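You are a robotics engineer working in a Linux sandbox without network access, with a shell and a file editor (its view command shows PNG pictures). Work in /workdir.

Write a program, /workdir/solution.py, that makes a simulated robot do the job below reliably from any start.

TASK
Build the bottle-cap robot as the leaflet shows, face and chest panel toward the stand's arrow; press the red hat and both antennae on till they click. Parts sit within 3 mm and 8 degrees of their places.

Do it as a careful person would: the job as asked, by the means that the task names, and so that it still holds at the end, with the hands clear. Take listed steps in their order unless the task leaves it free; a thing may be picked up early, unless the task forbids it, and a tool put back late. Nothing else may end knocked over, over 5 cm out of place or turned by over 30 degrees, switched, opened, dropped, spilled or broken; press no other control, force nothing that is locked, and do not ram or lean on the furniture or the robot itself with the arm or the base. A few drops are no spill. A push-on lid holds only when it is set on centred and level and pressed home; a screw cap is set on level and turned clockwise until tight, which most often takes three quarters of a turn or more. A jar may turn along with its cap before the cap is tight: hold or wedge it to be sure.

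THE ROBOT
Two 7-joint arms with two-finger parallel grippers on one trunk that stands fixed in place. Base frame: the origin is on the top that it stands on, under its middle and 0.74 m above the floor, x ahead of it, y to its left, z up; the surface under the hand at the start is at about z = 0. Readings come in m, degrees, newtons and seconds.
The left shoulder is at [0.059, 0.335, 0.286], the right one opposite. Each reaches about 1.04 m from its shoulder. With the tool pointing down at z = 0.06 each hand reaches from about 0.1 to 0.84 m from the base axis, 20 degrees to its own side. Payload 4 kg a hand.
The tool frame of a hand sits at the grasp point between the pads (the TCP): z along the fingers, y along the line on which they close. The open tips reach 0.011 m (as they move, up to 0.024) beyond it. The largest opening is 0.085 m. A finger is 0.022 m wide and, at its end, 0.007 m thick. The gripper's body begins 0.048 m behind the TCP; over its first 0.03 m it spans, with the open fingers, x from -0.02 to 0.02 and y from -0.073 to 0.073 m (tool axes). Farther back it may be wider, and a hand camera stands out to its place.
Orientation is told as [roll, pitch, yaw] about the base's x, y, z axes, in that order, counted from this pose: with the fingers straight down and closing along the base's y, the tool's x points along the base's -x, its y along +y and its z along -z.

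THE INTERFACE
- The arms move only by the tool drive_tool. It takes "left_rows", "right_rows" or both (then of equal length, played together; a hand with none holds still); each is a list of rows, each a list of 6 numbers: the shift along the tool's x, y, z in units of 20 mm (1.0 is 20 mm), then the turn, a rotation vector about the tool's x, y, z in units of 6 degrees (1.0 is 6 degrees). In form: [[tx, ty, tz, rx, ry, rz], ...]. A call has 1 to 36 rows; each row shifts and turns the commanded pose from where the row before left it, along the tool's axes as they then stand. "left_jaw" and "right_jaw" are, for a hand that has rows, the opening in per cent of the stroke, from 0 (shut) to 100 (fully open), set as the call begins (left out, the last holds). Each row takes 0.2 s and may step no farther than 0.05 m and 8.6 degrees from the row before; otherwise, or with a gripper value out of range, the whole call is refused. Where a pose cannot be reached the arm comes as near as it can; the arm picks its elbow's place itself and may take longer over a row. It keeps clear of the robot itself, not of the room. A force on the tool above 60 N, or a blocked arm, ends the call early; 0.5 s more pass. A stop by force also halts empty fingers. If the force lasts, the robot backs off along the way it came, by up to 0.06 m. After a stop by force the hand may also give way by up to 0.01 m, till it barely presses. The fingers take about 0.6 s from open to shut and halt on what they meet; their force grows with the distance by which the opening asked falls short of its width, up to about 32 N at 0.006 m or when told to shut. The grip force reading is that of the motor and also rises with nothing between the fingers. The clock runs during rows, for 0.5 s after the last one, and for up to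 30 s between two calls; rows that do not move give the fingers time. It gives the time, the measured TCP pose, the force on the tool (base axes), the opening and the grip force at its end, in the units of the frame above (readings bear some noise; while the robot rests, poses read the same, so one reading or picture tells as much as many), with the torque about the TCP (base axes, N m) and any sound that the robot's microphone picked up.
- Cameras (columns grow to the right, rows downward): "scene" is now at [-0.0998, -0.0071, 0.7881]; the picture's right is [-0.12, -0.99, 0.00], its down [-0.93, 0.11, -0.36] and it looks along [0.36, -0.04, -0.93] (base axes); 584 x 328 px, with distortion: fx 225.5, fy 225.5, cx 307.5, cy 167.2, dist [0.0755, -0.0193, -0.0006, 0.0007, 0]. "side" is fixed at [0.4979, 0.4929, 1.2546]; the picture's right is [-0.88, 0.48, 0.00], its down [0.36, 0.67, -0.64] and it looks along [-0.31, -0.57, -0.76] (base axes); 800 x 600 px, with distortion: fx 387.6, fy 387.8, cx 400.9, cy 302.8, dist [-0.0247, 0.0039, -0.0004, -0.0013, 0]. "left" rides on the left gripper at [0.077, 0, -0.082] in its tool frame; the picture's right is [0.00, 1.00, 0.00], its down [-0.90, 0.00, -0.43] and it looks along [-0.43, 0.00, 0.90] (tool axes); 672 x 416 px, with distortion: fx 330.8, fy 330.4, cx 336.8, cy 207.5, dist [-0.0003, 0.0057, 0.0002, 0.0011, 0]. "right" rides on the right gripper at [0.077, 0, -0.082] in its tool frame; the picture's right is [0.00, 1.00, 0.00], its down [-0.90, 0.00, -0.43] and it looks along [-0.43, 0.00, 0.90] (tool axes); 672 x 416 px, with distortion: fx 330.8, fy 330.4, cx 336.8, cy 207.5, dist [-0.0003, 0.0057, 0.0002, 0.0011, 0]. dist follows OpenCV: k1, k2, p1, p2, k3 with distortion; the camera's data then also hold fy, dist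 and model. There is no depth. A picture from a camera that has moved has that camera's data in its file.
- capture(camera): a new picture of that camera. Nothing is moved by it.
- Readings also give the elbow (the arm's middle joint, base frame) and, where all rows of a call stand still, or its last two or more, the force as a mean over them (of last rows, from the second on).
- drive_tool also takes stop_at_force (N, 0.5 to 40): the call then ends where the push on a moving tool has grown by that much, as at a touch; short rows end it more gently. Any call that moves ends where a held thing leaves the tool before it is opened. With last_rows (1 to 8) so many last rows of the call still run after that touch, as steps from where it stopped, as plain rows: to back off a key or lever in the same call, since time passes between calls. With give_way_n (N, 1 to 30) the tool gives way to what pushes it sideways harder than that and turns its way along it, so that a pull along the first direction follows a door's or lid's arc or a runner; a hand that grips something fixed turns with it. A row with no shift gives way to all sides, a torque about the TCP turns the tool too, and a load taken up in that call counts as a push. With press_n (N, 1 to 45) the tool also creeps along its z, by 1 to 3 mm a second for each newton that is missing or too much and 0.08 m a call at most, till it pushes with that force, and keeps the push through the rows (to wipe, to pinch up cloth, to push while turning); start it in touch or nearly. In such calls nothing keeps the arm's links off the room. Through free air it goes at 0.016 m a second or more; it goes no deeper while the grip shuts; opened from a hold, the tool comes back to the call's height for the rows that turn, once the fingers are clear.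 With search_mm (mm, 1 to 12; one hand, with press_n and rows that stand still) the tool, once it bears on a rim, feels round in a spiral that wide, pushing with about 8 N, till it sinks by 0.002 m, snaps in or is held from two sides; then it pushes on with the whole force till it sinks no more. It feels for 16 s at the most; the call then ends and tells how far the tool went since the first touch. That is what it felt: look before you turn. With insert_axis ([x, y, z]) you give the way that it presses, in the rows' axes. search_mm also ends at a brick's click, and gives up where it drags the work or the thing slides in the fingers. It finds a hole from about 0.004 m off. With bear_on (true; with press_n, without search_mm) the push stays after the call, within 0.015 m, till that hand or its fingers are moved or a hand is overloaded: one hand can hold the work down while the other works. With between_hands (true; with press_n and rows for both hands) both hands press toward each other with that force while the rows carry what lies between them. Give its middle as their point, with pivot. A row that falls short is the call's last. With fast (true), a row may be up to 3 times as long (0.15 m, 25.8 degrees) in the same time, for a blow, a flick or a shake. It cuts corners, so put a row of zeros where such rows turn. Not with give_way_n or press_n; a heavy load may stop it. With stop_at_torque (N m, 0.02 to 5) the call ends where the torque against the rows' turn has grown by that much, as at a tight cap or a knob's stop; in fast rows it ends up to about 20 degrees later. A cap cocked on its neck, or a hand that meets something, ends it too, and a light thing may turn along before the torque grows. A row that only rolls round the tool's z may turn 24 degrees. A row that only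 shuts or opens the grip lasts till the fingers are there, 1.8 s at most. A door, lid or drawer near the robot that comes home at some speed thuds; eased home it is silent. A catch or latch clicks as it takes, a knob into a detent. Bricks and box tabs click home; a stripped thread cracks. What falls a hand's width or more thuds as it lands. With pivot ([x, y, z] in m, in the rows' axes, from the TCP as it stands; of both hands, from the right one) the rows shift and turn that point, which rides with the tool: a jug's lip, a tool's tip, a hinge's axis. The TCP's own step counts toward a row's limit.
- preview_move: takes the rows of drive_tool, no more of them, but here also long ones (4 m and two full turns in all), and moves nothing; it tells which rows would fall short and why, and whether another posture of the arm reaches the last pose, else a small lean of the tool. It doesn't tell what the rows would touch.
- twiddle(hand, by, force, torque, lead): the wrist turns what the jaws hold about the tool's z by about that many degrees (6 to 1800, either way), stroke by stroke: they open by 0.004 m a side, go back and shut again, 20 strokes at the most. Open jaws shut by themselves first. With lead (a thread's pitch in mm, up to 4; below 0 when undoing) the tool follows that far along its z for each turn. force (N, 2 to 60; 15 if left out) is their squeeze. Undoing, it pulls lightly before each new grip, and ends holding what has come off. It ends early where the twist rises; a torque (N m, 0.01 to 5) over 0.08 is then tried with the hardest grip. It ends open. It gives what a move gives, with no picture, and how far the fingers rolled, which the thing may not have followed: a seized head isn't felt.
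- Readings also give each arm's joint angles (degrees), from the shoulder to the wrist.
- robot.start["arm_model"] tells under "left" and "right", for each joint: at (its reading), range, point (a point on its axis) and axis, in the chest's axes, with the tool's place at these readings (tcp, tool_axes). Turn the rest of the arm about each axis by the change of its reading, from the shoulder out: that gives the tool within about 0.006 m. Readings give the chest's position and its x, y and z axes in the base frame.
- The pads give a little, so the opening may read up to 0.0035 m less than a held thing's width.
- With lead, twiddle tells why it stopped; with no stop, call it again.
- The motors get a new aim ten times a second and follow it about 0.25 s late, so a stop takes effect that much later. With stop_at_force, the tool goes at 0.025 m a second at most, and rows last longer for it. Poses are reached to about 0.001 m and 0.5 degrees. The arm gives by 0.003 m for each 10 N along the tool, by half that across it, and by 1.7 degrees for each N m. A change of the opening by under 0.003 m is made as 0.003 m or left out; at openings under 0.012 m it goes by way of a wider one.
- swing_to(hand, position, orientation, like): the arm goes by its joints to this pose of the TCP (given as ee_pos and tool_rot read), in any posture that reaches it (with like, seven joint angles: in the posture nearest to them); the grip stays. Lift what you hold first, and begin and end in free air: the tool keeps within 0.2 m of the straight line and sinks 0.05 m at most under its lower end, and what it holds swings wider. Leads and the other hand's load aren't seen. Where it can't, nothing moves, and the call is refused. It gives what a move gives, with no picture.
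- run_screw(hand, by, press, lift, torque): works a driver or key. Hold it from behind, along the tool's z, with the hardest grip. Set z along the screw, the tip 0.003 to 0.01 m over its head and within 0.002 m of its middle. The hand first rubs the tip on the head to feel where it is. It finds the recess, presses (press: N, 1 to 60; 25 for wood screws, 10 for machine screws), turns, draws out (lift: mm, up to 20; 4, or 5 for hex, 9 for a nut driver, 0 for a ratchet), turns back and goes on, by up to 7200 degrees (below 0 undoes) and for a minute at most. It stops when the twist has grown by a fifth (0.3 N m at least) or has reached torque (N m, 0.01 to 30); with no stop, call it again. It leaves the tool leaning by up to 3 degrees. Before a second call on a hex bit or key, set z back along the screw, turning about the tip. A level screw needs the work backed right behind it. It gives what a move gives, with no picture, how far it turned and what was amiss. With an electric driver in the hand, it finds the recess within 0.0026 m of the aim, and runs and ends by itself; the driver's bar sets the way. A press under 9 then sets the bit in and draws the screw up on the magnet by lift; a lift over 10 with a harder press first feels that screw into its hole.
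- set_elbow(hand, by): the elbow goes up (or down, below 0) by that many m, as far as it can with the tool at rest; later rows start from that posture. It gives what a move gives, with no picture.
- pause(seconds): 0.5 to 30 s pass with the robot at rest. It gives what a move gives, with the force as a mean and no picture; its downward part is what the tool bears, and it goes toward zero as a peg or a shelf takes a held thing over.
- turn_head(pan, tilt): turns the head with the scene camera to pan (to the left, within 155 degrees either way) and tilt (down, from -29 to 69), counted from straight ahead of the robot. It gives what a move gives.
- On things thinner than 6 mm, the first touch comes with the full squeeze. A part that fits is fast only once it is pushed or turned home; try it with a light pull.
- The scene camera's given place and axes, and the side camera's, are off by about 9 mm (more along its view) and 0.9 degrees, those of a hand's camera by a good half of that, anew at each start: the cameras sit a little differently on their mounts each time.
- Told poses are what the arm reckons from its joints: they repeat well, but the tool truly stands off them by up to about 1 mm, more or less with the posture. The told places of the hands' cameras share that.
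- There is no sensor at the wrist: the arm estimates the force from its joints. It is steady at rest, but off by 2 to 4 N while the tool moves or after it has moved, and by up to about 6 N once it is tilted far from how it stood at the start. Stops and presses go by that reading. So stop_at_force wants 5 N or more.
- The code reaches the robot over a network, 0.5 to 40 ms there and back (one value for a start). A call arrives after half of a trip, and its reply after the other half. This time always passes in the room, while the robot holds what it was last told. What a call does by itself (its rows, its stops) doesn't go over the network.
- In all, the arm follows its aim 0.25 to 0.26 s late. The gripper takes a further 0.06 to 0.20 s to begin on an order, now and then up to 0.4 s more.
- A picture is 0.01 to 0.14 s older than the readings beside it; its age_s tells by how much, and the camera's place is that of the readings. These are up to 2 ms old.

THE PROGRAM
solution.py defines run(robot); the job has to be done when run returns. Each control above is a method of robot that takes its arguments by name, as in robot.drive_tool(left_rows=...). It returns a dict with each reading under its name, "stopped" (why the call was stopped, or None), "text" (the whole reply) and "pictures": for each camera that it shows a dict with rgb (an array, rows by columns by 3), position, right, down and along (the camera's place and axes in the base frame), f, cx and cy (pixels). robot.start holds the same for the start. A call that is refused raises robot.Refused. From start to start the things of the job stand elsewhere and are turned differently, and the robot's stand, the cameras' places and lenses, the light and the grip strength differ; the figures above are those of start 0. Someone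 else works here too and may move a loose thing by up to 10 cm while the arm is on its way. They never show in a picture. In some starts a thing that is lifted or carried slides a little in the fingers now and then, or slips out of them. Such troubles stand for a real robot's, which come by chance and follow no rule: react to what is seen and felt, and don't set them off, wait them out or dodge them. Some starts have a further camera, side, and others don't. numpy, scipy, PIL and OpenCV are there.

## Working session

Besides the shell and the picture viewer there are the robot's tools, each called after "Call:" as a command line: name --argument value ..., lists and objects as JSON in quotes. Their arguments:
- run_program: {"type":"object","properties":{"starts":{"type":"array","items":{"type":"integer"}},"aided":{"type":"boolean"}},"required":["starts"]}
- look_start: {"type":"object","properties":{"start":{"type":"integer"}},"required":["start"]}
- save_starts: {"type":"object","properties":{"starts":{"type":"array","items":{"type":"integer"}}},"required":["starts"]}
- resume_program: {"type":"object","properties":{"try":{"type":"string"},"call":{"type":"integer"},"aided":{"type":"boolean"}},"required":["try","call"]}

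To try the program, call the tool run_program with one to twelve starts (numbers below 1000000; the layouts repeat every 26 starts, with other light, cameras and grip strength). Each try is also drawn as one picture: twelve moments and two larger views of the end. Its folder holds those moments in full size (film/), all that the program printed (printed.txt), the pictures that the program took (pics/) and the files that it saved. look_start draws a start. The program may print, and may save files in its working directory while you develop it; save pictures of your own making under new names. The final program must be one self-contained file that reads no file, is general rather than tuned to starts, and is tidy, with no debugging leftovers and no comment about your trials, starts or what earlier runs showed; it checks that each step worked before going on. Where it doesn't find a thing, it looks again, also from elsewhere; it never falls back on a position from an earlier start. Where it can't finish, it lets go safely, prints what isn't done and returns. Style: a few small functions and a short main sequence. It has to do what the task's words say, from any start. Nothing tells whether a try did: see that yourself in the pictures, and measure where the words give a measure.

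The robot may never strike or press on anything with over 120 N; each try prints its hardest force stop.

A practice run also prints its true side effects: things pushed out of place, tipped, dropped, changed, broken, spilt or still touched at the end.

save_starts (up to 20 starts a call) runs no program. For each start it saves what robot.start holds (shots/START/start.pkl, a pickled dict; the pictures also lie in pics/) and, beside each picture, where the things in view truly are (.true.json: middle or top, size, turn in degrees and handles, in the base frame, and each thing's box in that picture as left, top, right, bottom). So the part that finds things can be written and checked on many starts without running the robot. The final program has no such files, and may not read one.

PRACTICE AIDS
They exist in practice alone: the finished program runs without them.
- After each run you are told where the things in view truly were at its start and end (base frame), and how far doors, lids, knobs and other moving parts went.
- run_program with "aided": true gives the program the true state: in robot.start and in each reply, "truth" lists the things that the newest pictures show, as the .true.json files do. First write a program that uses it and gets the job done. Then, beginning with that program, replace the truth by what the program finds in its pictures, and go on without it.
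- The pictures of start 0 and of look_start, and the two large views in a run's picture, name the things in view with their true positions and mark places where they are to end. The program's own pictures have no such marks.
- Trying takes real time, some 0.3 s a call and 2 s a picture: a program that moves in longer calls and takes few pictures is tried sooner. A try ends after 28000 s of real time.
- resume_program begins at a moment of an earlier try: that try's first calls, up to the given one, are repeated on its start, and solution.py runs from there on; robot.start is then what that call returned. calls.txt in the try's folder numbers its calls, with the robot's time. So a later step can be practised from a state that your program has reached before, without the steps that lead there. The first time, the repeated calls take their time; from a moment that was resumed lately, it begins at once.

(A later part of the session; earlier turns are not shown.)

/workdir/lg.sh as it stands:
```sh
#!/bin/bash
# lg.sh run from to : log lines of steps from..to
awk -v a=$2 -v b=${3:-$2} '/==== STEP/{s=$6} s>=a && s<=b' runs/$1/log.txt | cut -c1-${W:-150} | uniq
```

Call:
run_program --starts '[99,100,101,102,103,104,105,106,107,108,109,110]'

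```text
start 99: the program ran to its end; ended at 1094 s after 723 calls; force stops 0; side effects: none; picture: runs/033_start99/film.png
truly, at the start (base frame, m): robot stand middle [0.345, -0.184, 0.051], turned -76.0 degrees; wide bottle cap middle [0.309, -0.004, 0.011], turned -98.0 degrees; blue leg piece middle [0.211, 0.006, 0.016], turned -98.0 degrees; orange leg piece middle [0.241, 0.213, 0.016], turned -98.0 degrees; robot arm middle [0.229, -0.35, 0.035], turned -90.0 degrees; wide bottle cap middle [0.32, 0.075, 0.011], turned -98.0 degrees; blue leg piece middle [0.231, 0.144, 0.016], turned -98.0 degrees; orange leg piece middle [0.221, 0.075, 0.016], turned -98.0 degrees; robot body middle [0.332, -0.403, 0.067], turned -90.0 degrees; bottle cap middle [0.333, 0.165, 0.01], turned -98.0 degrees; robot head middle [0.332, -0.55, 0.024], turned -90.0 degrees; antenna middle [0.265, -0.563, 0.01], turned -9.0 degrees; antenna middle [0.272, -0.601, 0.01], turned -95.0 degrees; robot leaflet middle [0.549, -0.415, 0.133], turned -95.0 degrees; teal painting t-shirt middle [0.513, -0.08, 0.037], its own corners (two of the hem, then the upper outer ends) [[0.433, -0.079, 0.002], [0.507, -0.068, 0.001], [0.562, -0.173, 0.001], [0.459, 0.003, 0.001]], the middle of its top edge [0.597, -0.093, 0.005], 19% lying open; beige parts tray middle [0.284, -0.465, 0.014], turned -90.0 degrees
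truly, at the end (base frame, m): robot stand middle [0.346, -0.184, 0.051], turned -75.0 degrees; wide bottle cap middle [0.352, -0.206, 0.025], turned -43.0 degrees; blue leg piece middle [0.34, -0.163, 0.044], turned 159.0 degrees; robot arm middle [0.334, -0.134, 0.126], turned -110.0 degrees; wide bottle cap middle [0.34, -0.163, 0.025], turned -164.0 degrees; blue leg piece middle [0.352, -0.206, 0.044], turned -114.0 degrees; robot arm middle [0.36, -0.236, 0.126], turned -152.0 degrees; robot body middle [0.347, -0.185, 0.143], turned -75.0 degrees; robot head middle [0.347, -0.184, 0.177], turned -75.0 degrees; antenna middle [0.341, -0.163, 0.209], turned 109.0 degrees; antenna middle [0.353, -0.206, 0.209], turned -87.0 degrees; toothpaste cap middle [0.347, -0.185, 0.206], turned -31.0 degrees

start 100: the program ran to its end; ended at 1099 s after 719 calls; force stops 0; side effects: none; picture: runs/033_start100/film.png
truly, at the start (base frame, m): robot stand middle [0.263, -0.214, 0.051], turned 35.0 degrees; wide bottle cap middle [0.316, -0.001, 0.011], turned -93.0 degrees; blue leg piece middle [0.218, -0.001, 0.016], turned -93.0 degrees; orange leg piece middle [0.229, 0.209, 0.016], turned -93.0 degrees; robot arm middle [0.229, -0.35, 0.035], turned -90.0 degrees; wide bottle cap middle [0.32, 0.079, 0.011], turned -93.0 degrees; blue leg piece middle [0.225, 0.139, 0.016], turned -93.0 degrees; orange leg piece middle [0.222, 0.069, 0.016], turned -93.0 degrees; robot arm middle [0.264, -0.518, 0.014], turned 140.0 degrees; robot body middle [0.332, -0.403, 0.067], turned -90.0 degrees; bottle cap middle [0.325, 0.169, 0.01], turned -93.0 degrees; robot head middle [0.332, -0.55, 0.024], turned -90.0 degrees; antenna middle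 [0.279, -0.438, 0.01], turned 6.0 degrees; robot leaflet middle [0.528, -0.445, 0.133], turned -87.0 degrees; teal painting t-shirt middle [0.513, -0.079, 0.037], its own corners (two of the hem, then the upper outer ends) [[0.433, -0.078, 0.002], [0.507, -0.068, 0.001], [0.562, -0.173, 0.001], [0.459, 0.004, 0.001]], the middle of its top edge [0.597, -0.093, 0.005], 19% lying open; beige parts tray middle [0.284, -0.465, 0.014], turned -90.0 degrees
truly, at the end (base frame, m): robot stand middle [0.263, -0.216, 0.051], turned 36.0 degrees; wide bottle cap middle [0.28, -0.203, 0.025], turned -42.0 degrees; blue leg piece middle [0.245, -0.229, 0.044], turned 13.0 degrees; robot arm middle [0.22, -0.248, 0.126], turned -45.0 degrees; wide bottle cap middle [0.245, -0.229, 0.025], turned -9.0 degrees; robot arm middle [0.304, -0.185, 0.126], turned 23.0 degrees; robot body middle [0.262, -0.216, 0.143], turned 37.0 degrees; robot head middle [0.261, -0.217, 0.177], turned 36.0 degrees; antenna middle [0.279, -0.204, 0.209], turned 73.0 degrees; antenna middle [0.243, -0.23, 0.209], turned -89.0 degrees; toothpaste cap middle [0.262, -0.216, 0.206], turned 69.0 degrees

start 101: the program ran to its end; ended at 1006 s after 674 calls; force stops 0; side effects: none; picture: runs/033_start101/film.png
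truly, at the start (base frame, m): robot stand middle [0.282, -0.188, 0.051], turned -91.0 degrees; wide bottle cap middle [0.271, -0.004, 0.011], turned -107.0 degrees; blue leg piece middle [0.176, 0.021, 0.016], turned -107.0 degrees; orange leg piece middle [0.239, 0.221, 0.016], turned -107.0 degrees; robot arm middle [0.229, -0.35, 0.035], turned -90.0 degrees; wide bottle cap middle [0.295, 0.073, 0.011], turned -107.0 degrees; blue leg piece middle [0.218, 0.154, 0.016], turned -107.0 degrees; orange leg piece middle [0.197, 0.088, 0.016], turned -107.0 degrees; robot body middle [0.332, -0.403, 0.067], turned -90.0 degrees; bottle cap middle [0.322, 0.159, 0.01], turned -107.0 degrees; robot head middle [0.332, -0.55, 0.024], turned -90.0 degrees; antenna middle [0.229, -0.489, 0.01], turned -114.0 degrees; toothpaste cap middle [0.272, -0.437, 0.013], turned -100.0 degrees; robot leaflet middle [0.548, -0.473, 0.133], turned -86.0 degrees; teal painting t-shirt middle [0.513, -0.079, 0.037], its own corners (two of the hem, then the upper outer ends) [[0.433, -0.078, 0.002], [0.507, -0.068, 0.001], [0.562, -0.173, 0.001], [0.459, 0.004, 0.001]], the middle of its top edge [0.597, -0.093, 0.005], 19% lying open; beige parts tray middle [0.284, -0.465, 0.014], turned -90.0 degrees
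truly, at the end (base frame, m): robot stand middle [0.283, -0.189, 0.051], turned -91.0 degrees; wide bottle cap middle [0.282, -0.211, 0.025], turned -91.0 degrees; blue leg piece middle [0.284, -0.168, 0.044], turned -150.0 degrees; robot arm middle [0.285, -0.138, 0.126], turned -36.0 degrees; wide bottle cap middle [0.284, -0.168, 0.025], turned -2.0 degrees; blue leg piece middle [0.283, -0.212, 0.044], turned -2.0 degrees; robot arm middle [0.281, -0.242, 0.126], turned 179.0 degrees; robot body middle [0.283, -0.19, 0.143], turned -92.0 degrees; bottle cap middle [0.283, -0.19, 0.151], turned -31.0 degrees; robot head middle [0.282, -0.19, 0.177], turned -93.0 degrees; antenna middle [0.281, -0.212, 0.209], turned -82.0 degrees; antenna middle [0.284, -0.168, 0.209], turned 76.0 degrees; toothpaste cap middle [0.283, -0.19, 0.206], turned -132.0 degrees

start 102: the program ran to its end; ended at 1347 s after 783 calls; force stops 0; side effects: none; picture: runs/033_start102/film.png
truly, at the start (base frame, m): robot stand middle [0.305, 0.038, 0.051], turned -157.0 degrees; wide bottle cap middle [0.304, 0.183, 0.011], turned -100.0 degrees; blue leg piece middle [0.206, 0.196, 0.016], turned -100.0 degrees; orange leg piece middle [0.244, 0.402, 0.016], turned -100.0 degrees; robot arm middle [0.229, -0.15, 0.035], turned -90.0 degrees; wide bottle cap middle [0.318, 0.262, 0.011], turned -100.0 degrees; blue leg piece middle [0.231, 0.333, 0.016], turned -100.0 degrees; orange leg piece middle [0.219, 0.264, 0.016], turned -100.0 degrees; robot arm middle [0.164, -0.332, 0.02], turned 112.0 degrees; robot body middle [0.332, -0.203, 0.067], turned -90.0 degrees; bottle cap middle [0.334, 0.35, 0.01], turned -100.0 degrees; robot head middle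 [0.332, -0.35, 0.024], turned -90.0 degrees; antenna middle [0.198, -0.278, 0.01], turned 170.0 degrees; antenna middle [0.104, -0.253, 0.006], turned 147.0 degrees; toothpaste cap middle [0.261, -0.231, 0.013], turned 31.0 degrees; robot leaflet middle [0.542, -0.258, 0.133], turned -81.0 degrees
truly, at the end (base frame, m): robot stand middle [0.308, 0.037, 0.051], turned -157.0 degrees; wide bottle cap middle [0.327, 0.046, 0.025], turned 172.0 degrees; blue leg piece middle [0.329, 0.045, 0.044], turned 142.0 degrees; orange leg piece middle [0.287, 0.029, 0.068], turned -72.0 degrees; robot arm middle [0.357, 0.056, 0.126], turned 31.0 degrees; wide bottle cap middle [0.287, 0.029, 0.025], turned 104.0 degrees; blue leg piece middle [0.288, 0.029, 0.044], turned 157.0 degrees; orange leg piece middle [0.329, 0.045, 0.068], turned -172.0 degrees; robot arm middle [0.259, 0.017, 0.126], turned -151.0 degrees; robot body middle [0.308, 0.037, 0.143], turned -158.0 degrees; robot head middle [0.308, 0.037, 0.177], turned -157.0 degrees; antenna middle [0.287, 0.029, 0.209], turned -78.0 degrees; antenna middle [0.328, 0.046, 0.209], turned 39.0 degrees; toothpaste cap middle [0.308, 0.037, 0.206], turned -116.0 degrees

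start 103: the program ran to its end; ended at 1040 s after 717 calls; force stops 0; side effects: none; picture: runs/033_start103/film.png
truly, at the start (base frame, m): robot stand middle [0.31, -0.187, 0.051], turned -51.0 degrees; wide bottle cap middle [0.32, -0.011, 0.011], turned -88.0 degrees; blue leg piece middle [0.223, -0.02, 0.016], turned -88.0 degrees; orange leg piece middle [0.214, 0.19, 0.016], turned -88.0 degrees; robot arm middle [0.229, -0.35, 0.035], turned -90.0 degrees; wide bottle cap middle [0.317, 0.069, 0.011], turned -88.0 degrees; blue leg piece middle [0.217, 0.12, 0.016], turned -88.0 degrees; orange leg piece middle [0.22, 0.05, 0.016], turned -88.0 degrees; robot arm middle [0.182, -0.458, 0.02], turned 96.0 degrees; robot body middle [0.332, -0.403, 0.067], turned -90.0 degrees; bottle cap middle [0.313, 0.159, 0.01], turned -88.0 degrees; robot head middle [0.332, -0.55, 0.024], turned -90.0 degrees; antenna middle [0.27, -0.499, 0.01], turned -161.0 degrees; toothpaste cap middle [0.27, -0.463, 0.013], turned 157.0 degrees; robot leaflet middle [0.559, -0.484, 0.133], turned -94.0 degrees; beige parts tray middle [0.284, -0.465, 0.014], turned -90.0 degrees
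truly, at the end (base frame, m): robot stand middle [0.311, -0.188, 0.051], turned -51.0 degrees; robot arm middle [0.277, -0.146, 0.126], turned -95.0 degrees; wide bottle cap middle [0.297, -0.17, 0.025], turned -117.0 degrees; robot arm middle [0.344, -0.227, 0.126], turned 176.0 degrees; robot body middle [0.311, -0.187, 0.143], turned -51.0 degrees; robot head middle [0.311, -0.186, 0.177], turned -53.0 degrees; antenna middle [0.298, -0.168, 0.209], turned 117.0 degrees; antenna middle [0.324, -0.203, 0.209], turned -80.0 degrees; toothpaste cap middle [0.311, -0.187, 0.206], turned -118.0 degrees

start 104: the program ran to its end; ended at 1047 s after 683 calls; force stops 0; side effects: none; picture: runs/033_start104/film.png
truly, at the start (base frame, m): robot stand middle [0.308, 0.037, 0.051], turned 0.0 degrees; wide bottle cap middle [0.322, 0.164, 0.011], turned -92.0 degrees; blue leg piece middle [0.224, 0.162, 0.016], turned -92.0 degrees; orange leg piece middle [0.231, 0.372, 0.016], turned -92.0 degrees; robot arm middle [0.228, -0.184, 0.035], turned -89.0 degrees; wide bottle cap middle [0.325, 0.244, 0.011], turned -92.0 degrees; blue leg piece middle [0.229, 0.302, 0.016], turned -92.0 degrees; orange leg piece middle [0.226, 0.232, 0.016], turned -92.0 degrees; robot arm middle [0.252, -0.336, 0.014], turned 70.0 degrees; robot body middle [0.331, -0.236, 0.067], turned -89.0 degrees; bottle cap middle [0.328, 0.334, 0.01], turned -92.0 degrees; robot head middle [0.333, -0.382, 0.024], turned -89.0 degrees; antenna middle [0.271, -0.396, 0.01], turned -20.0 degrees; antenna middle [0.066, -0.212, 0.006], turned -179.0 degrees; toothpaste cap middle [0.206, -0.387, 0.013], turned 78.0 degrees; teal painting t-shirt middle [0.513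, 0.12, 0.037], its own corners (two of the hem, then the upper outer ends) [[0.433, 0.121, 0.002], [0.507, 0.132, 0.001], [0.562, 0.027, 0.001], [0.459, 0.203, 0.001]], the middle of its top edge [0.597, 0.107, 0.005], 19% lying open
truly, at the end (base frame, m): robot stand middle [0.308, 0.036, 0.051], turned 1.0 degrees; wide bottle cap middle [0.287, 0.035, 0.025], turned -2.0 degrees; blue leg piece middle [0.287, 0.036, 0.044], turned 144.0 degrees; orange leg piece middle [0.33, 0.036, 0.068], turned -131.0 degrees; robot arm middle [0.257, 0.037, 0.126], turned 18.0 degrees; wide bottle cap middle [0.33, 0.036, 0.025], turned 166.0 degrees; blue leg piece middle [0.33, 0.036, 0.044], turned 164.0 degrees; orange leg piece middle [0.287, 0.035, 0.068], turned 114.0 degrees; robot arm middle [0.361, 0.035, 0.126], turned -28.0 degrees; robot body middle [0.309, 0.036, 0.143], turned -1.0 degrees; bottle cap middle [0.309, 0.036, 0.151], turned 119.0 degrees; robot head middle [0.309, 0.036, 0.177], turned 1.0 degrees; antenna middle [0.287, 0.035, 0.209], turned 139.0 degrees; antenna middle [0.331, 0.036, 0.209], turned -100.0 degrees; toothpaste cap middle [0.309, 0.036, 0.206], turned -166.0 degrees

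start 105: the program ran to its end; ended at 1144 s after 737 calls; force stops 0; side effects: none; picture: runs/033_start105/film.png
truly, at the start (base frame, m): robot stand middle [0.336, -0.161, 0.051], turned -168.0 degrees; wide bottle cap middle [0.311, 0.013, 0.011], turned -112.0 degrees; blue leg piece middle [0.218, 0.044, 0.016], turned -112.0 degrees; orange leg piece middle [0.296, 0.24, 0.016], turned -112.0 degrees; robot arm middle [0.279, -0.3, 0.035], turned -90.0 degrees; wide bottle cap middle [0.341, 0.087, 0.011], turned -112.0 degrees; blue leg piece middle [0.27, 0.175, 0.016], turned -112.0 degrees; orange leg piece middle [0.244, 0.109, 0.016], turned -112.0 degrees; robot arm middle [0.287, -0.532, 0.014], turned -63.0 degrees; robot body middle [0.382, -0.353, 0.067], turned -90.0 degrees; bottle cap middle [0.374, 0.171, 0.01], turned -112.0 degrees; robot head middle [0.382, -0.5, 0.024], turned -90.0 degrees; antenna middle [0.322, -0.39, 0.01], turned 96.0 degrees; antenna middle [0.179, -0.397, 0.006], turned -85.0 degrees; robot leaflet middle [0.602, -0.404, 0.133], turned -85.0 degrees; teal painting t-shirt middle [0.563, -0.03, 0.037], its own corners (two of the hem, then the upper outer ends) [[0.483, -0.029, 0.002], [0.557, -0.018, 0.001], [0.612, -0.123, 0.001], [0.509, 0.053, 0.001]], the middle of its top edge [0.647, -0.043, 0.005], 19% lying open
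truly, at the end (base frame, m): robot stand middle [0.337, -0.162, 0.051], turned -168.0 degrees; wide bottle cap middle [0.316, -0.166, 0.025], turned 20.0 degrees; orange leg piece middle [0.315, -0.166, 0.068], turned -153.0 degrees; wide bottle cap middle [0.359, -0.157, 0.025], turned 44.0 degrees; blue leg piece middle [0.315, -0.166, 0.044], turned -94.0 degrees; robot arm middle [0.285, -0.173, 0.126], turned 22.0 degrees; robot body middle [0.337, -0.162, 0.143], turned -168.0 degrees; robot head middle [0.337, -0.162, 0.177], turned -167.0 degrees; antenna middle [0.359, -0.157, 0.209], turned -46.0 degrees; antenna middle [0.316, -0.167, 0.209], turned -177.0 degrees; toothpaste cap middle [0.337, -0.162, 0.206], turned -139.0 degrees

start 106: the program ran to its end; ended at 1006 s after 734 calls; force stops 0; side effects: none; picture: runs/033_start106/film.png
truly, at the start (base frame, m): robot stand middle [0.346, -0.179, 0.051], turned 165.0 degrees; wide bottle cap middle [0.357, 0.02, 0.011], turned -91.0 degrees; blue leg piece middle [0.259, 0.016, 0.016], turned -91.0 degrees; orange leg piece middle [0.262, 0.226, 0.016], turned -91.0 degrees; robot arm middle [0.279, -0.3, 0.035], turned -90.0 degrees; wide bottle cap middle [0.358, 0.1, 0.011], turned -91.0 degrees; blue leg piece middle [0.261, 0.156, 0.016], turned -91.0 degrees; orange leg piece middle [0.26, 0.086, 0.016], turned -91.0 degrees; robot arm middle [0.242, -0.381, 0.014], turned 13.0 degrees; robot body middle [0.382, -0.353, 0.067], turned -90.0 degrees; bottle cap middle [0.36, 0.19, 0.01], turned -91.0 degrees; robot head middle [0.382, -0.5, 0.024], turned -90.0 degrees; antenna middle [0.321, -0.359, 0.01], turned -168.0 degrees; toothpaste cap middle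 [0.288, -0.543, 0.013], turned -43.0 degrees; robot leaflet middle [0.625, -0.454, 0.133], turned -88.0 degrees; beige parts tray middle [0.334, -0.415, 0.014], turned -90.0 degrees
truly, at the end (base frame, m): robot stand middle [0.347, -0.18, 0.051], turned 165.0 degrees; wide bottle cap middle [0.327, -0.175, 0.025], turned -125.0 degrees; robot arm middle [0.399, -0.193, 0.126], turned -117.0 degrees; blue leg piece middle [0.326, -0.174, 0.044], turned 29.0 degrees; robot arm middle [0.295, -0.167, 0.126], turned 28.0 degrees; robot body middle [0.347, -0.18, 0.143], turned 166.0 degrees; bottle cap middle [0.346, -0.181, 0.151], turned 157.0 degrees; robot head middle [0.347, -0.181, 0.177], turned 161.0 degrees; antenna middle [0.326, -0.174, 0.209], turned 119.0 degrees; antenna middle [0.368, -0.188, 0.209], turned -62.0 degrees; toothpaste cap middle [0.347, -0.18, 0.206], turned 34.0 degrees

start 107: the program ran to its end; ended at 1022 s after 695 calls; force stops 0; side effects: none; picture: runs/033_start107/film.png
truly, at the start (base frame, m): robot stand middle [0.269, -0.198, 0.051], turned 35.0 degrees; wide bottle cap middle [0.295, -0.028, 0.011], turned -93.0 degrees; blue leg piece middle [0.197, -0.028, 0.016], turned -93.0 degrees; orange leg piece middle [0.207, 0.181, 0.016], turned -93.0 degrees; robot arm middle [0.229, -0.35, 0.035], turned -90.0 degrees; wide bottle cap middle [0.299, 0.052, 0.011], turned -93.0 degrees; blue leg piece middle [0.204, 0.111, 0.016], turned -93.0 degrees; orange leg piece middle [0.201, 0.042, 0.016], turned -93.0 degrees; robot body middle [0.332, -0.403, 0.067], turned -90.0 degrees; bottle cap middle [0.303, 0.142, 0.01], turned -93.0 degrees; robot head middle [0.332, -0.55, 0.024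], turned -90.0 degrees; antenna middle [0.262, -0.56, 0.01], turned 66.0 degrees; antenna middle [0.26, -0.437, 0.01], turned -62.0 degrees; toothpaste cap middle [0.261, -0.499, 0.013], turned 61.0 degrees; robot leaflet middle [0.512, -0.455, 0.133], turned -92.0 degrees; teal painting t-shirt middle [0.513, -0.079, 0.037], its own corners (two of the hem, then the upper outer ends) [[0.433, -0.078, 0.002], [0.507, -0.068, 0.001], [0.562, -0.173, 0.001], [0.459, 0.004, 0.001]], the middle of its top edge [0.597, -0.093, 0.005], 19% lying open
truly, at the end (base frame, m): robot stand middle [0.268, -0.199, 0.051], turned 35.0 degrees; wide bottle cap middle [0.285, -0.186, 0.025], turned -67.0 degrees; blue leg piece middle [0.25, -0.212, 0.044], turned -59.0 degrees; robot arm middle [0.226, -0.229, 0.126], turned -89.0 degrees; wide bottle cap middle [0.25, -0.211, 0.025], turned -130.0 degrees; blue leg piece middle [0.286, -0.186, 0.044], turned -54.0 degrees; robot arm middle [0.313, -0.169, 0.126], turned 9.0 degrees; robot body middle [0.269, -0.199, 0.143], turned 35.0 degrees; robot head middle [0.268, -0.198, 0.177], turned 35.0 degrees; antenna middle [0.25, -0.211, 0.209], turned -95.0 degrees; antenna middle [0.286, -0.186, 0.209], turned 41.0 degrees; toothpaste cap middle [0.269, -0.199, 0.206], turned 95.0 degrees

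start 108: the program ran to its end; ended at 1070 s after 695 calls; force stops 0; side effects: none; picture: runs/033_start108/film.png
truly, at the start (base frame, m): robot stand middle [0.271, -0.184, 0.051], turned 164.0 degrees; wide bottle cap middle [0.309, -0.014, 0.011], turned -84.0 degrees; blue leg piece middle [0.212, -0.028, 0.016], turned -84.0 degrees; orange leg piece middle [0.191, 0.181, 0.016], turned -84.0 degrees; robot arm middle [0.229, -0.35, 0.035], turned -90.0 degrees; wide bottle cap middle [0.301, 0.066, 0.011], turned -84.0 degrees; blue leg piece middle [0.198, 0.111, 0.016], turned -84.0 degrees; orange leg piece middle [0.205, 0.042, 0.016], turned -84.0 degrees; robot arm middle [0.25, -0.589, 0.014], turned -104.0 degrees; robot body middle [0.332, -0.403, 0.067], turned -90.0 degrees; bottle cap middle [0.292, 0.156, 0.01], turned -84.0 degrees; robot head middle [0.332, -0.55, 0.024], turned -90.0 degrees; antenna middle [0.225, -0.547, 0.01], turned 36.0 degrees; toothpaste cap middle [0.16, -0.53, 0.009], turned -16.0 degrees; robot leaflet middle [0.558, -0.433, 0.133], turned -96.0 degrees; teal painting t-shirt middle [0.513, -0.08, 0.037], its own corners (two of the hem, then the upper outer ends) [[0.433, -0.079, 0.002], [0.507, -0.068, 0.001], [0.562, -0.173, 0.001], [0.459, 0.003, 0.001]], the middle of its top edge [0.597, -0.093, 0.005], 19% lying open
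truly, at the end (base frame, m): robot stand middle [0.273, -0.185, 0.051], turned 164.0 degrees; wide bottle cap middle [0.252, -0.179, 0.025], turned 39.0 degrees; blue leg piece middle [0.294, -0.192, 0.044], turned 112.0 degrees; robot arm middle [0.323, -0.2, 0.126], turned -51.0 degrees; wide bottle cap middle [0.294, -0.191, 0.025], turned -114.0 degrees; blue leg piece middle [0.252, -0.179, 0.044], turned 107.0 degrees; orange leg piece middle [0.295, -0.191, 0.068], turned -1.0 degrees; robot arm middle [0.221, -0.17, 0.126], turned 85.0 degrees; robot body middle [0.272, -0.185, 0.143], turned 163.0 degrees; bottle cap middle [0.272, -0.185, 0.151], turned -95.0 degrees; robot head middle [0.273, -0.186, 0.177], turned 163.0 degrees; antenna middle [0.251, -0.179, 0.209], turned 84.0 degrees; antenna middle [0.294, -0.192, 0.209], turned -27.0 degrees; toothpaste cap middle [0.272, -0.185, 0.206], turned 62.0 degrees

start 109: the program ran to its end; ended at 1184 s after 694 calls; force stops 0; side effects: none; picture: runs/033_start109/film.png
truly, at the start (base frame, m): robot stand middle [0.324, 0.041, 0.051], turned 161.0 degrees; wide bottle cap middle [0.287, 0.179, 0.011], turned -96.0 degrees; blue leg piece middle [0.189, 0.184, 0.016], turned -96.0 degrees; orange leg piece middle [0.211, 0.393, 0.016], turned -96.0 degrees; robot arm middle [0.229, -0.15, 0.035], turned -90.0 degrees; wide bottle cap middle [0.296, 0.258, 0.011], turned -96.0 degrees; blue leg piece middle [0.204, 0.323, 0.016], turned -96.0 degrees; orange leg piece middle [0.197, 0.254, 0.016], turned -96.0 degrees; robot arm middle [0.099, -0.231, 0.01], turned -158.0 degrees; robot body middle [0.332, -0.203, 0.067], turned -90.0 degrees; bottle cap middle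 [0.305, 0.348, 0.01], turned -96.0 degrees; robot head middle [0.332, -0.35, 0.024], turned -90.0 degrees; antenna middle [0.252, -0.38, 0.01], turned -133.0 degrees; antenna middle [0.189, -0.306, 0.01], turned 154.0 degrees; toothpaste cap middle [0.191, -0.364, 0.013], turned 63.0 degrees; robot leaflet middle [0.508, -0.283, 0.133], turned -89.0 degrees
truly, at the end (base frame, m): robot stand middle [0.326, 0.039, 0.051], turned 161.0 degrees; wide bottle cap middle [0.306, 0.046, 0.025], turned -24.0 degrees; blue leg piece middle [0.306, 0.046, 0.044], turned -105.0 degrees; robot arm middle [0.277, 0.055, 0.126], turned -81.0 degrees; robot body middle [0.327, 0.038, 0.143], turned 162.0 degrees; robot head middle [0.327, 0.039, 0.177], turned 160.0 degrees; antenna middle [0.347, 0.031, 0.209], turned 45.0 degrees; antenna middle [0.105, -0.381, 0.006], turned 168.0 degrees; toothpaste cap middle [0.327, 0.038, 0.206], turned 29.0 degrees
Not finished: the antenna lies where the fingers cannot get at it. Parts not set on: antenna.

start 110: the program ran to its end; ended at 1278 s after 797 calls; force stops 0; side effects: none; picture: runs/033_start110/film.png
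truly, at the start (base frame, m): robot stand middle [0.284, -0.183, 0.051], turned 166.0 degrees; robot arm middle [0.246, -0.36, 0.035], turned -96.0 degrees; robot body middle [0.342, -0.424, 0.067], turned -96.0 degrees; robot head middle [0.326, -0.57, 0.024], turned -96.0 degrees; toothpaste cap middle [0.263, -0.494, 0.013], turned 77.0 degrees; teal painting t-shirt middle [0.513, -0.079, 0.037], its own corners (two of the hem, then the upper outer ends) [[0.433, -0.078, 0.002], [0.507, -0.068, 0.001], [0.562, -0.173, 0.001], [0.459, 0.004, 0.001]], the middle of its top edge [0.597, -0.093, 0.005], 19% lying open; robot leaflet middle [0.538, -0.521, 0.133], turned -88.0 degrees; beige parts tray middle [0.287, -0.48, 0.014], turned -96.0 degrees; grey parts tray middle [0.283, 0.096, 0.007], turned -92.0 degrees
truly, at the end (base frame, m): robot stand middle [0.284, -0.184, 0.051], turned 166.0 degrees; wide bottle cap middle [0.263, -0.179, 0.025], turned 159.0 degrees; robot arm middle [0.336, -0.197, 0.126], turned -54.0 degrees; wide bottle cap middle [0.305, -0.189, 0.025], turned 152.0 degrees; robot arm middle [0.234, -0.171, 0.126], turned 71.0 degrees; robot body middle [0.285, -0.184, 0.143], turned 166.0 degrees; bottle cap middle [0.285, -0.184, 0.151], turned 180.0 degrees; robot head middle [0.285, -0.184, 0.177], turned 165.0 degrees; antenna middle [0.264, -0.179, 0.209], turned -37.0 degrees; toothpaste cap middle [0.285, -0.184, 0.206], turned 44.0 degrees
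```

```bash
cd /workdir && for r in runs/033_*; do echo "## $r"; awk '/==== STEP/{s=$6} /SNAG|DRAG|thud|pop|blocked|in place False|not seen|passed its limit|Traceback/{print s": "$0}' $r/log.txt | cut -c1-150; done
```

```text
## runs/033_start100
12: [498 739s #115] SNAG the hat is not where it was
14: [704 1060s #153] SNAG the head does not face the way of the arrow
## runs/033_start101
9: [372 534s #88] SNAG the arm is not where it was
## runs/033_start102
14: [643 1019s #142] SNAG there is no room to take the antenna that way
14: [653 1053s #145] SNAG there is no room to take the antenna that way
14: [666 1084s #148] DRAG antenna [ 196.7 -278.3    8.9] yaw 79.1 tilt 90.2 8.372042444188537 (array([19.64, -3.79,  0.  ]),)
14: [770 1318s #165] SNAG the head does not face the way of the arrow
## runs/033_start103
9: [392 582s #91] SNAG the arm is not where it was
13: [614 889s #135] held not seen
13: [621 895s #137] in place False [135, 136] [4.9 1.4 1.4] [ 0.3 -0.6 -0.1] 0.71/55 0.79/79
## runs/033_start104
14: [671 1007s #144] SNAG the head does not face the way of the arrow
## runs/033_start105
14: [722 1106s #153] SNAG the head does not face the way of the arrow
## runs/033_start106
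14: [701 954s #155] held not seen
## runs/033_start107
1: [77 159s #21] SNAG the wide cap is not where it was
## runs/033_start108
13: [578 876s #128] SNAG the fingers did not close on the antenna
## runs/033_start109
9: [402 638s #93] in place False [91, 92] [-1.4 -3.4  0.6] [-0.2  0.4 -4.4] 0.66/114 0.00/0
14: [624 991s #136] DRAG antenna [ 188.6 -305.8    8.9] yaw 63.9 tilt 90.2 12.264639570977652 (array([ 8.98, -4.39,  0.  ]),)
14: [666 1107s #142]     drive_tool ['heard: thud'] stopped in row 3 (left hand): the held thing left the tool; the commanded pose is now the measured
14: [666 1107s #142] SNAG the antenna slipped out of the fingers
14: [692 1172s #148] DRAG antenna [ 104.5 -381.     5.1] yaw 78.3 tilt 89.7 inf ()
## runs/033_start110
2: [111 206s #29] SNAG the wide cap is not where it was
14: [673 1015s #148] DRAG antenna [ 194.2 -468.3    9.3] yaw -74.0 tilt 89.8 9.371142808763823 (array([32.68,  9.4 ,  0.  ]),)
14: [783 1239s #168] SNAG the head does not face the way of the arrow
## runs/033_start99
14: [649 975s #136] SNAG the fingers did not close on the antenna
```

```bash
cd /workdir && ./lg.sh 033_start109 13 | cut -c1-170 | head -120
```

```text
[549 847s #123] ==== STEP 13 antenna
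[549 847s #123] TAKE antenna right cost 10.4 [ 251.6 -380.5    9.2] yaw 135.7 tilt 88.7 tilt 16/15 w 11.6 open 25.6
[561 892s #126] review [123, 124, 125] antenna missing [] tray [ 284.2 -265.1    0. ] yaw -90.0
       antenna [ 253.5 -381.1   10.7] yaw 136.9 tilt 90.7 sup 0.75/266
       antenna [ 189.9 -306.5   10.5] yaw 64.7 tilt 90.9 sup 0.76/140
[563 895s #126]   push short 0.3 [-0.3  0.1 -0.1] z 32.1 load 0.3 open 25.9
[565 897s #126] taken, opening 11.5
[565 897s #126] LAY DOWN
[569 904s #126]   push short 0.5 [-0.3 -0.2  0.3] z 34.0 load -0.7 open 11.5
[571 906s #126] TAKE antenna left cost 7.1 [ 306.1 -165.8   12.6] yaw 179.6 tilt 90.2 tilt 45/45 w 11.6 open 25.6
[582 926s #128] review [126, 127] antenna missing [] tray [ 284.8 -264.8    0.3] yaw -89.8
       antenna [ 189.9 -306.5   10.5] yaw 64.7 tilt 90.9 sup 0.00/0
       antenna [ 305.  -165.5   12.5] yaw 179.2 tilt 88.0 sup 0.94/125
[584 929s #128]   push short 0.6 [ 0.4 -0.1 -0.5] z 33.0 load -1.8 open 25.9
[586 931s #128] taken, opening 11.2
[595 945s #130] held moved [-0.2  0.8 -0. ] [-1.7  0.2  2.2] 0.91/53
[598 948s #131] locate [128, 129, 130] ['body', 'head']
       stand [326.5  38.4  -1.3] yaw 160.1 tilt 0.2 0.00/0 0.00/0 0.00/0
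       body [328.5  39.6  80.2] yaw 161.6 tilt 0.6 0.00/0 0.00/0 0.47/224
       head [328.6  39.  156.9] yaw 160.3 tilt 0.3 0.65/141 0.79/124 0.81/212
[598 948s #131] held moved [-0.1  0.8 -0. ] [-1.4  0.2  2.5] 0.89/53
[601 952s #131]   push short 0.4 [ 0.1  0.1 -0.3] z 235.9 load 2.0 open 11.2
[602 952s #131]   push short 0.7 [0.1 0.1 0.7] z 234.9 load 5.1 open 11.2
[603 953s #131]   push short 2.0 [ 0.1 -0.2  2. ] z 234.2 load 8.8 open 11.2
[604 954s #131]     drive_tool ['heard: snap'] None
[604 954s #131]   push short 3.3 [ 0.2 -0.5  3.3] z 233.5 load 9.9 open 11.2
[605 955s #131] pressed True [361.6  48.1 233.9]
[612 960s #133] locate [131, 132] ['body', 'head']
       stand [326.5  38.4  -1.3] yaw 160.1 tilt 0.2 0.00/0 0.00/0
       body [328.6  39.7  80.1] yaw 161.5 tilt 0.6 0.48/236 0.00/0
       head [327.5  39.2 156.7] yaw 159.4 tilt 0.5 0.73/209 0.61/149
[612 960s #133] in place True [131, 132] [ 0.  -0.2  0.1] [-0.3  0.2 -2.1] 0.93/63 0.95/71
```

```bash
cd /workdir && ./lg.sh 033_start109 14 | cut -c1-190 | head -90; cat vw.py
```

```text
[612 960s #133] ==== STEP 14 antenna
[624 991s #136] review [133, 134, 135] antenna missing [] tray [ 283.7 -264.9   -0.1] yaw -90.5
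       antenna [ 188.6 -305.8    8.9] yaw 63.9 tilt 90.2 sup 0.83/181
[624 991s #136] DRAG antenna [ 188.6 -305.8    8.9] yaw 63.9 tilt 90.2 12.264639570977652 (array([ 8.98, -4.39,  0.  ]),)
[630 1014s #136]   push short 6.5 [ 2.4 -1.   6. ] z 39.5 load 7.6 open 0.0
[631 1015s #136]   push short 6.3 [ 2.2 -0.9  5.9] z 39.4 load 7.5 open 0.0
[632 1017s #136]   push short 2.6 [ 0.8 -1.2  2.2] z 39.6 load 3.5 open 0.0
[649 1056s #139] review [136, 137, 138] antenna missing [] tray [ 283.2 -265.1    1.5] yaw -90.4
       antenna [ 194.4 -309.3    9. ] yaw 63.1 tilt 90.7 sup 0.84/197
[649 1056s #139] TAKE antenna left cost 10.6 [ 194.4 -309.3    9. ] yaw 63.1 tilt 90.7 tilt 46/45 w 11.6 open 15.6
[661 1099s #142] review [139, 140, 141] antenna missing [] tray [ 283.  -264.7    3.7] yaw -90.5
       antenna [ 194.4 -308.7   12.8] yaw 63.4 tilt 89.2 sup 0.88/211
[663 1102s #142]   push short 1.0 [-0.3  0.5 -0.8] z 32.4 load 2.5 open 15.7
[665 1106s #142] taken, opening 11.5
[666 1107s #142]     drive_tool ['heard: thud'] stopped in row 3 (left hand): the held thing left the tool; the commanded pose is now the measured one
[666 1107s #142] SNAG the antenna slipped out of the fingers
[677 1129s #145] review [142, 143, 144] None missing [] tray [ 284.6 -266.7    0.6] yaw -89.9
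[692 1172s #148] review [145, 146, 147] antenna missing [] tray [ 283.6 -266.8    1.1] yaw -90.0
       antenna [ 104.5 -381.     5.1] yaw 78.3 tilt 89.7 sup 0.89/154
[692 1172s #148] DRAG antenna [ 104.5 -381.     5.1] yaw 78.3 tilt 89.7 inf ()
[694 1184s #148] END cpu 135 pictures 148
"""vw.py out run:n[:mode] ... ; mode h = zoom on held, f = full, sN = zoom on seat of step N"""
from dev import *
logs={}; ims=[]; SZ=int(os.environ.get('SZ',400))
for a in sys.argv[2:]:
    r,n,*m=a.split(':'); n=int(n); m=m[0] if m else 'f'
    L=logs.get(r) or logs.setdefault(r,Log(r)); sh=L.shot(n); b=L.state(n); e=L.e[n]
    if m=='h':
        t=things_of(e['held'])[0]; im=zoom(sh,t.shape,e['tool']@t.pose,SZ,2.0)
    elif m[0]=='s':
        st=STEPS[int(m[1:])-1]; im=zoom(sh,st.kind.shape,b.seat(st),SZ,1.8)
    else:
        im=draw(sh,[(t.shape,t.pose) for t in b.loose+b.built]+[(t.shape,e['tool']@t.pose) for t in things_of(e['held'])] if m=='f' else [])[::-1,::-1].copy()
    cv2.putText(im,a,(4,14),0,.45,(0,0,255),1); ims.append(im)
sheet(ims,'v/%s.png'%sys.argv[1],int(os.environ.get('COLS',4 if ims[0].shape[0]==ims[0].shape[1] else 2)))
```

```bash
cd /workdir && ./lg.sh 033_start110 13 | grep -v '^       ' | grep -v 'push short' | cut -c1-170 | head -70
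```

```text
[583 855s #131] ==== STEP 13 antenna
[583 855s #131] TAKE antenna right cost 10.2 [ 190.  -575.7   11. ] yaw -135.8 tilt 89.8 tilt 15/15 w 11.6 open 15.6
[595 893s #134] review [131, 132, 133] antenna missing [] tray [ 286.6 -481.1    0.7] yaw -96.8
[600 899s #134] taken, opening 12.1
[600 899s #134] LAY DOWN
[608 916s #134] TAKE antenna right cost 5.7 [276.8  49.3  11.6] yaw 0.1 tilt 89.8 tilt 45/45 w 11.6 open 25.6
[619 934s #137] review [134, 135, 136] antenna missing [] tray [ 286.6 -481.1    0.7] yaw -96.8
[623 939s #137] taken, opening 11.6
[631 954s #139] held moved [0.  0.4 0.1] [-0.1  0.2  0.1] 0.84/49
[634 956s #140] locate [137, 138, 139] ['body', 'head']
[634 956s #140] held moved [0.  0.4 0. ] [ 0.   0.1 -0.1] 0.81/49
[640 962s #140] pressed False [ 327.7 -195.8  220.1]
[642 963s #141] held moved [ 0. -0.  0.] [ 0. -0. -0.] 0.52/49
[649 969s #143] locate [141, 142] ['body', 'head']
[649 969s #143] in place True [141, 142] [-0.9  0.3  1.3] [ 0.4  0.5 -2.3] 0.89/75 0.79/79
[655 986s #143]     drive_tool ['heard: snap'] None
[656 986s #143] pressed True [ 308.4 -192.2  252.9]
[663 992s #145] locate [143, 144] ['stand', 'head']
[663 992s #145] in place True [143, 144] [0.5 0.  0.9] [ 0.   0.  -0.5] 0.80/48 0.79/43
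```

```bash
cd /workdir && python3 vw.py a 033_start109:139:n 033_start109:141:n 033_start109:142:f 033_start109:145:f 033_start109:146:f 033_start109:147:f && ./lg.sh 033_start110 14 | grep -v '^       ' | grep -v 'push short' | cut -c1-170 | tail -22; cat dev.py | head -80
```

```text
[689 1061s #151] TAKE antenna right cost 9.8 [ 210.  -463.7    9.4] yaw -74.1 tilt 89.6 tilt 45/45 w 11.6 open 19.6
[699 1093s #154] review [151, 152, 153] antenna missing [] tray [ 286.4 -483.3    0.1] yaw -96.9
[703 1098s #154] taken, opening 12.1
[703 1098s #154] LAY DOWN
[710 1114s #154] TAKE antenna right cost 5.8 [276.7  49.6  11.1] yaw 0.1 tilt 90.1 tilt 45/45 w 11.6 open 25.6
[721 1132s #157] review [154, 155, 156] antenna missing [] tray [ 286.4 -483.3    0.1] yaw -96.9
[725 1137s #157] taken, opening 11.6
[733 1149s #159] held moved [0.2 0.4 0.4] [-0.1  0.2  0.1] 0.80/49
[736 1151s #160] locate [157, 158, 159] ['body', 'head']
[736 1151s #160] held moved [0.2 0.4 0.4] [-0.1  0.1  0.1] 0.83/49
[743 1158s #160] pressed False [ 249.1 -161.   220.9]
[745 1159s #161] held moved [ 0.1 -0.1  0.1] [-0.  0.  0.] 0.51/47
[752 1165s #163] locate [161, 162] ['body', 'head']
[752 1165s #163] in place True [161, 162] [ 0.8 -0.1  1.3] [-0.1 -0.2  1.1] 0.89/76 0.86/77
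[757 1179s #163]     drive_tool ['heard: snap'] None
[758 1180s #163] pressed True [ 264.7 -170.9  252.8]
[765 1186s #165] locate [163, 164] ['stand', 'body', 'head']
[765 1186s #165] in place True [163, 164] [-0.1  0.   0.4] [ 0.1 -0.3 -0.9] 0.89/49 0.91/44
[774 1216s #168] locate [165, 166, 167] ['stand', 'body', 'head']
[783 1239s #168] SNAG the head does not face the way of the arrow
[796 1270s #171] locate [168, 169, 170] ['stand', 'body', 'head']
[797 1278s #171] END cpu 123 pictures 171
"""offline helpers"""
import sys,glob,pickle,time,json,os,types
import numpy as np,cv2
np.set_printoptions(suppress=True,precision=2,linewidth=200)
def source(): return ''.join(open(f).read() for f in sorted(glob.glob('/workdir/src/[a-y]_*.py')))
S=types.ModuleType('S'); sys.modules['S']=S
open('/tmp/S.py','w').write(source()); exec(compile(source(),'/tmp/S.py','exec'),S.__dict__)
globals().update({k:v for k,v in S.__dict__.items() if not k.startswith('__')})
class Fake:
    def __init__(s,start): s.start=start
def draw(shot,things,scale=1,colour=(255,255,0)):
    im=cv2.resize(np.clip(shot.rgb*190,0,255).astype(np.uint8),None,fx=scale,fy=scale,interpolation=cv2.INTER_CUBIC)[...,::-1].copy()
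    for shape,T in things:
        i,rim=shape.outline(apply(inv(T),shot.camera[:3,3]))
        for u,v in (shot.pixels(apply(T,shape.points[i]))+.5)*scale-.5:
            if abs(u)<1e4 and abs(v)<1e4: cv2.circle(im,(int(round(u)),int(round(v))),1 if scale>2.5 else 0,colour,-1)
    return im
def zoom(shot,shape,T,size=450,pad=1.25):
    c=shot.pixels(apply(T,shape.corners)); ww=max(np.ptp(c,axis=0).max()*pad,40); c=(c.max(0)+c.min(0))/2; sc=size/ww
    return cv2.getRectSubPix(draw(shot,[(shape,T)],sc),(size,size),tuple(map(float,np.round(c*sc))))[::-1,::-1].copy()
def sheet(ims,out,cols=3):
    ims=list(ims)
    while len(ims)%cols: ims.append(ims[0]*0)
    cv2.imwrite(out,np.vstack([np.hstack(ims[k:k+cols]) for k in range(0,len(ims),cols)]))
def tilt(T): return np.degrees(np.arccos(np.clip(T[2,2],-1,1)))
def brief(T,mid=(0,0,0)):
    v=T[:3,0] if T[2,2]>.9 else T[:3,2]
    return '%s yaw %.1f tilt %.1f'%(apply(T,mid).round(1),np.degrees(np.arctan2(v[1],v[0])),tilt(T))
KINDS=[STAND,TRAY,WIDE_CAP,BLUE_LEG,ORANGE_LEG,NECK,BODY,HEAD,HAT,ARM,ANTENNA]
TRUE={'robot stand':STAND,'wide bottle cap':WIDE_CAP,'blue leg piece':BLUE_LEG,'orange leg piece':ORANGE_LEG,'bottle cap':NECK,'robot body':BODY,'robot head':HEAD,'toothpaste cap':HAT,'robot arm':ARM,'antenna':ANTENNA}
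BYNAME={k.name:k for k in KINDS}
def things_of(l): return [Thing(BYNAME[n],p) for n,p in l]
class Log:
    def __init__(s,name):
        s.dir=sorted(glob.glob('/workdir/runs/%s*'%name))[-1]; d=pickle.load(open(s.dir+'/log.pkl','rb')); s.d=d; s.e=d['shots']; s.trace=d['trace']
        s.no=int(s.dir.split('start')[-1]); s.start=pickle.load(open('/workdir/shots/%d/start.pkl'%(s.no%26),'rb'))
        s.bench=Bench(Fake(s.start)); s.arms={a.side:a for a in s.bench.arms}
        for e in s.e: s.arms[e['side']].mount=e['mount']
        s.cache={}
        if 'mounts' in d:
            for k,m in d['mounts'].items(): s.arms[k].mount=m
            if d['scenery']: s.bench.scenery=around_tray(d['scenery'][0])
        else:
            for k,r in (('right',range(8,13)),('left',range(13,18))): calibrate(s.arms[k],[(s.shot(n),detect(STAND,[s.shot(n)],times=1)[0][1].pose) for n in r])
    def shot(s,n):
        if n not in s.cache:
            e=s.e[n]; a=s.arms[e['side']]; a.tool=e['tool']; a.opening=e['opening']; a.casts=e['casts']; a.held=(things_of(e['held']) or [None])[0]
            s.cache[n]=Shot(dict(e['pic'],rgb=cv2.imdecode(e['pic']['png'],1)),a); a.held=None
        return s.cache[n]
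    def state(s,n): s.bench.loose=things_of(s.e[n]['loose']); s.bench.built=things_of(s.e[n]['built']); return s.bench
```

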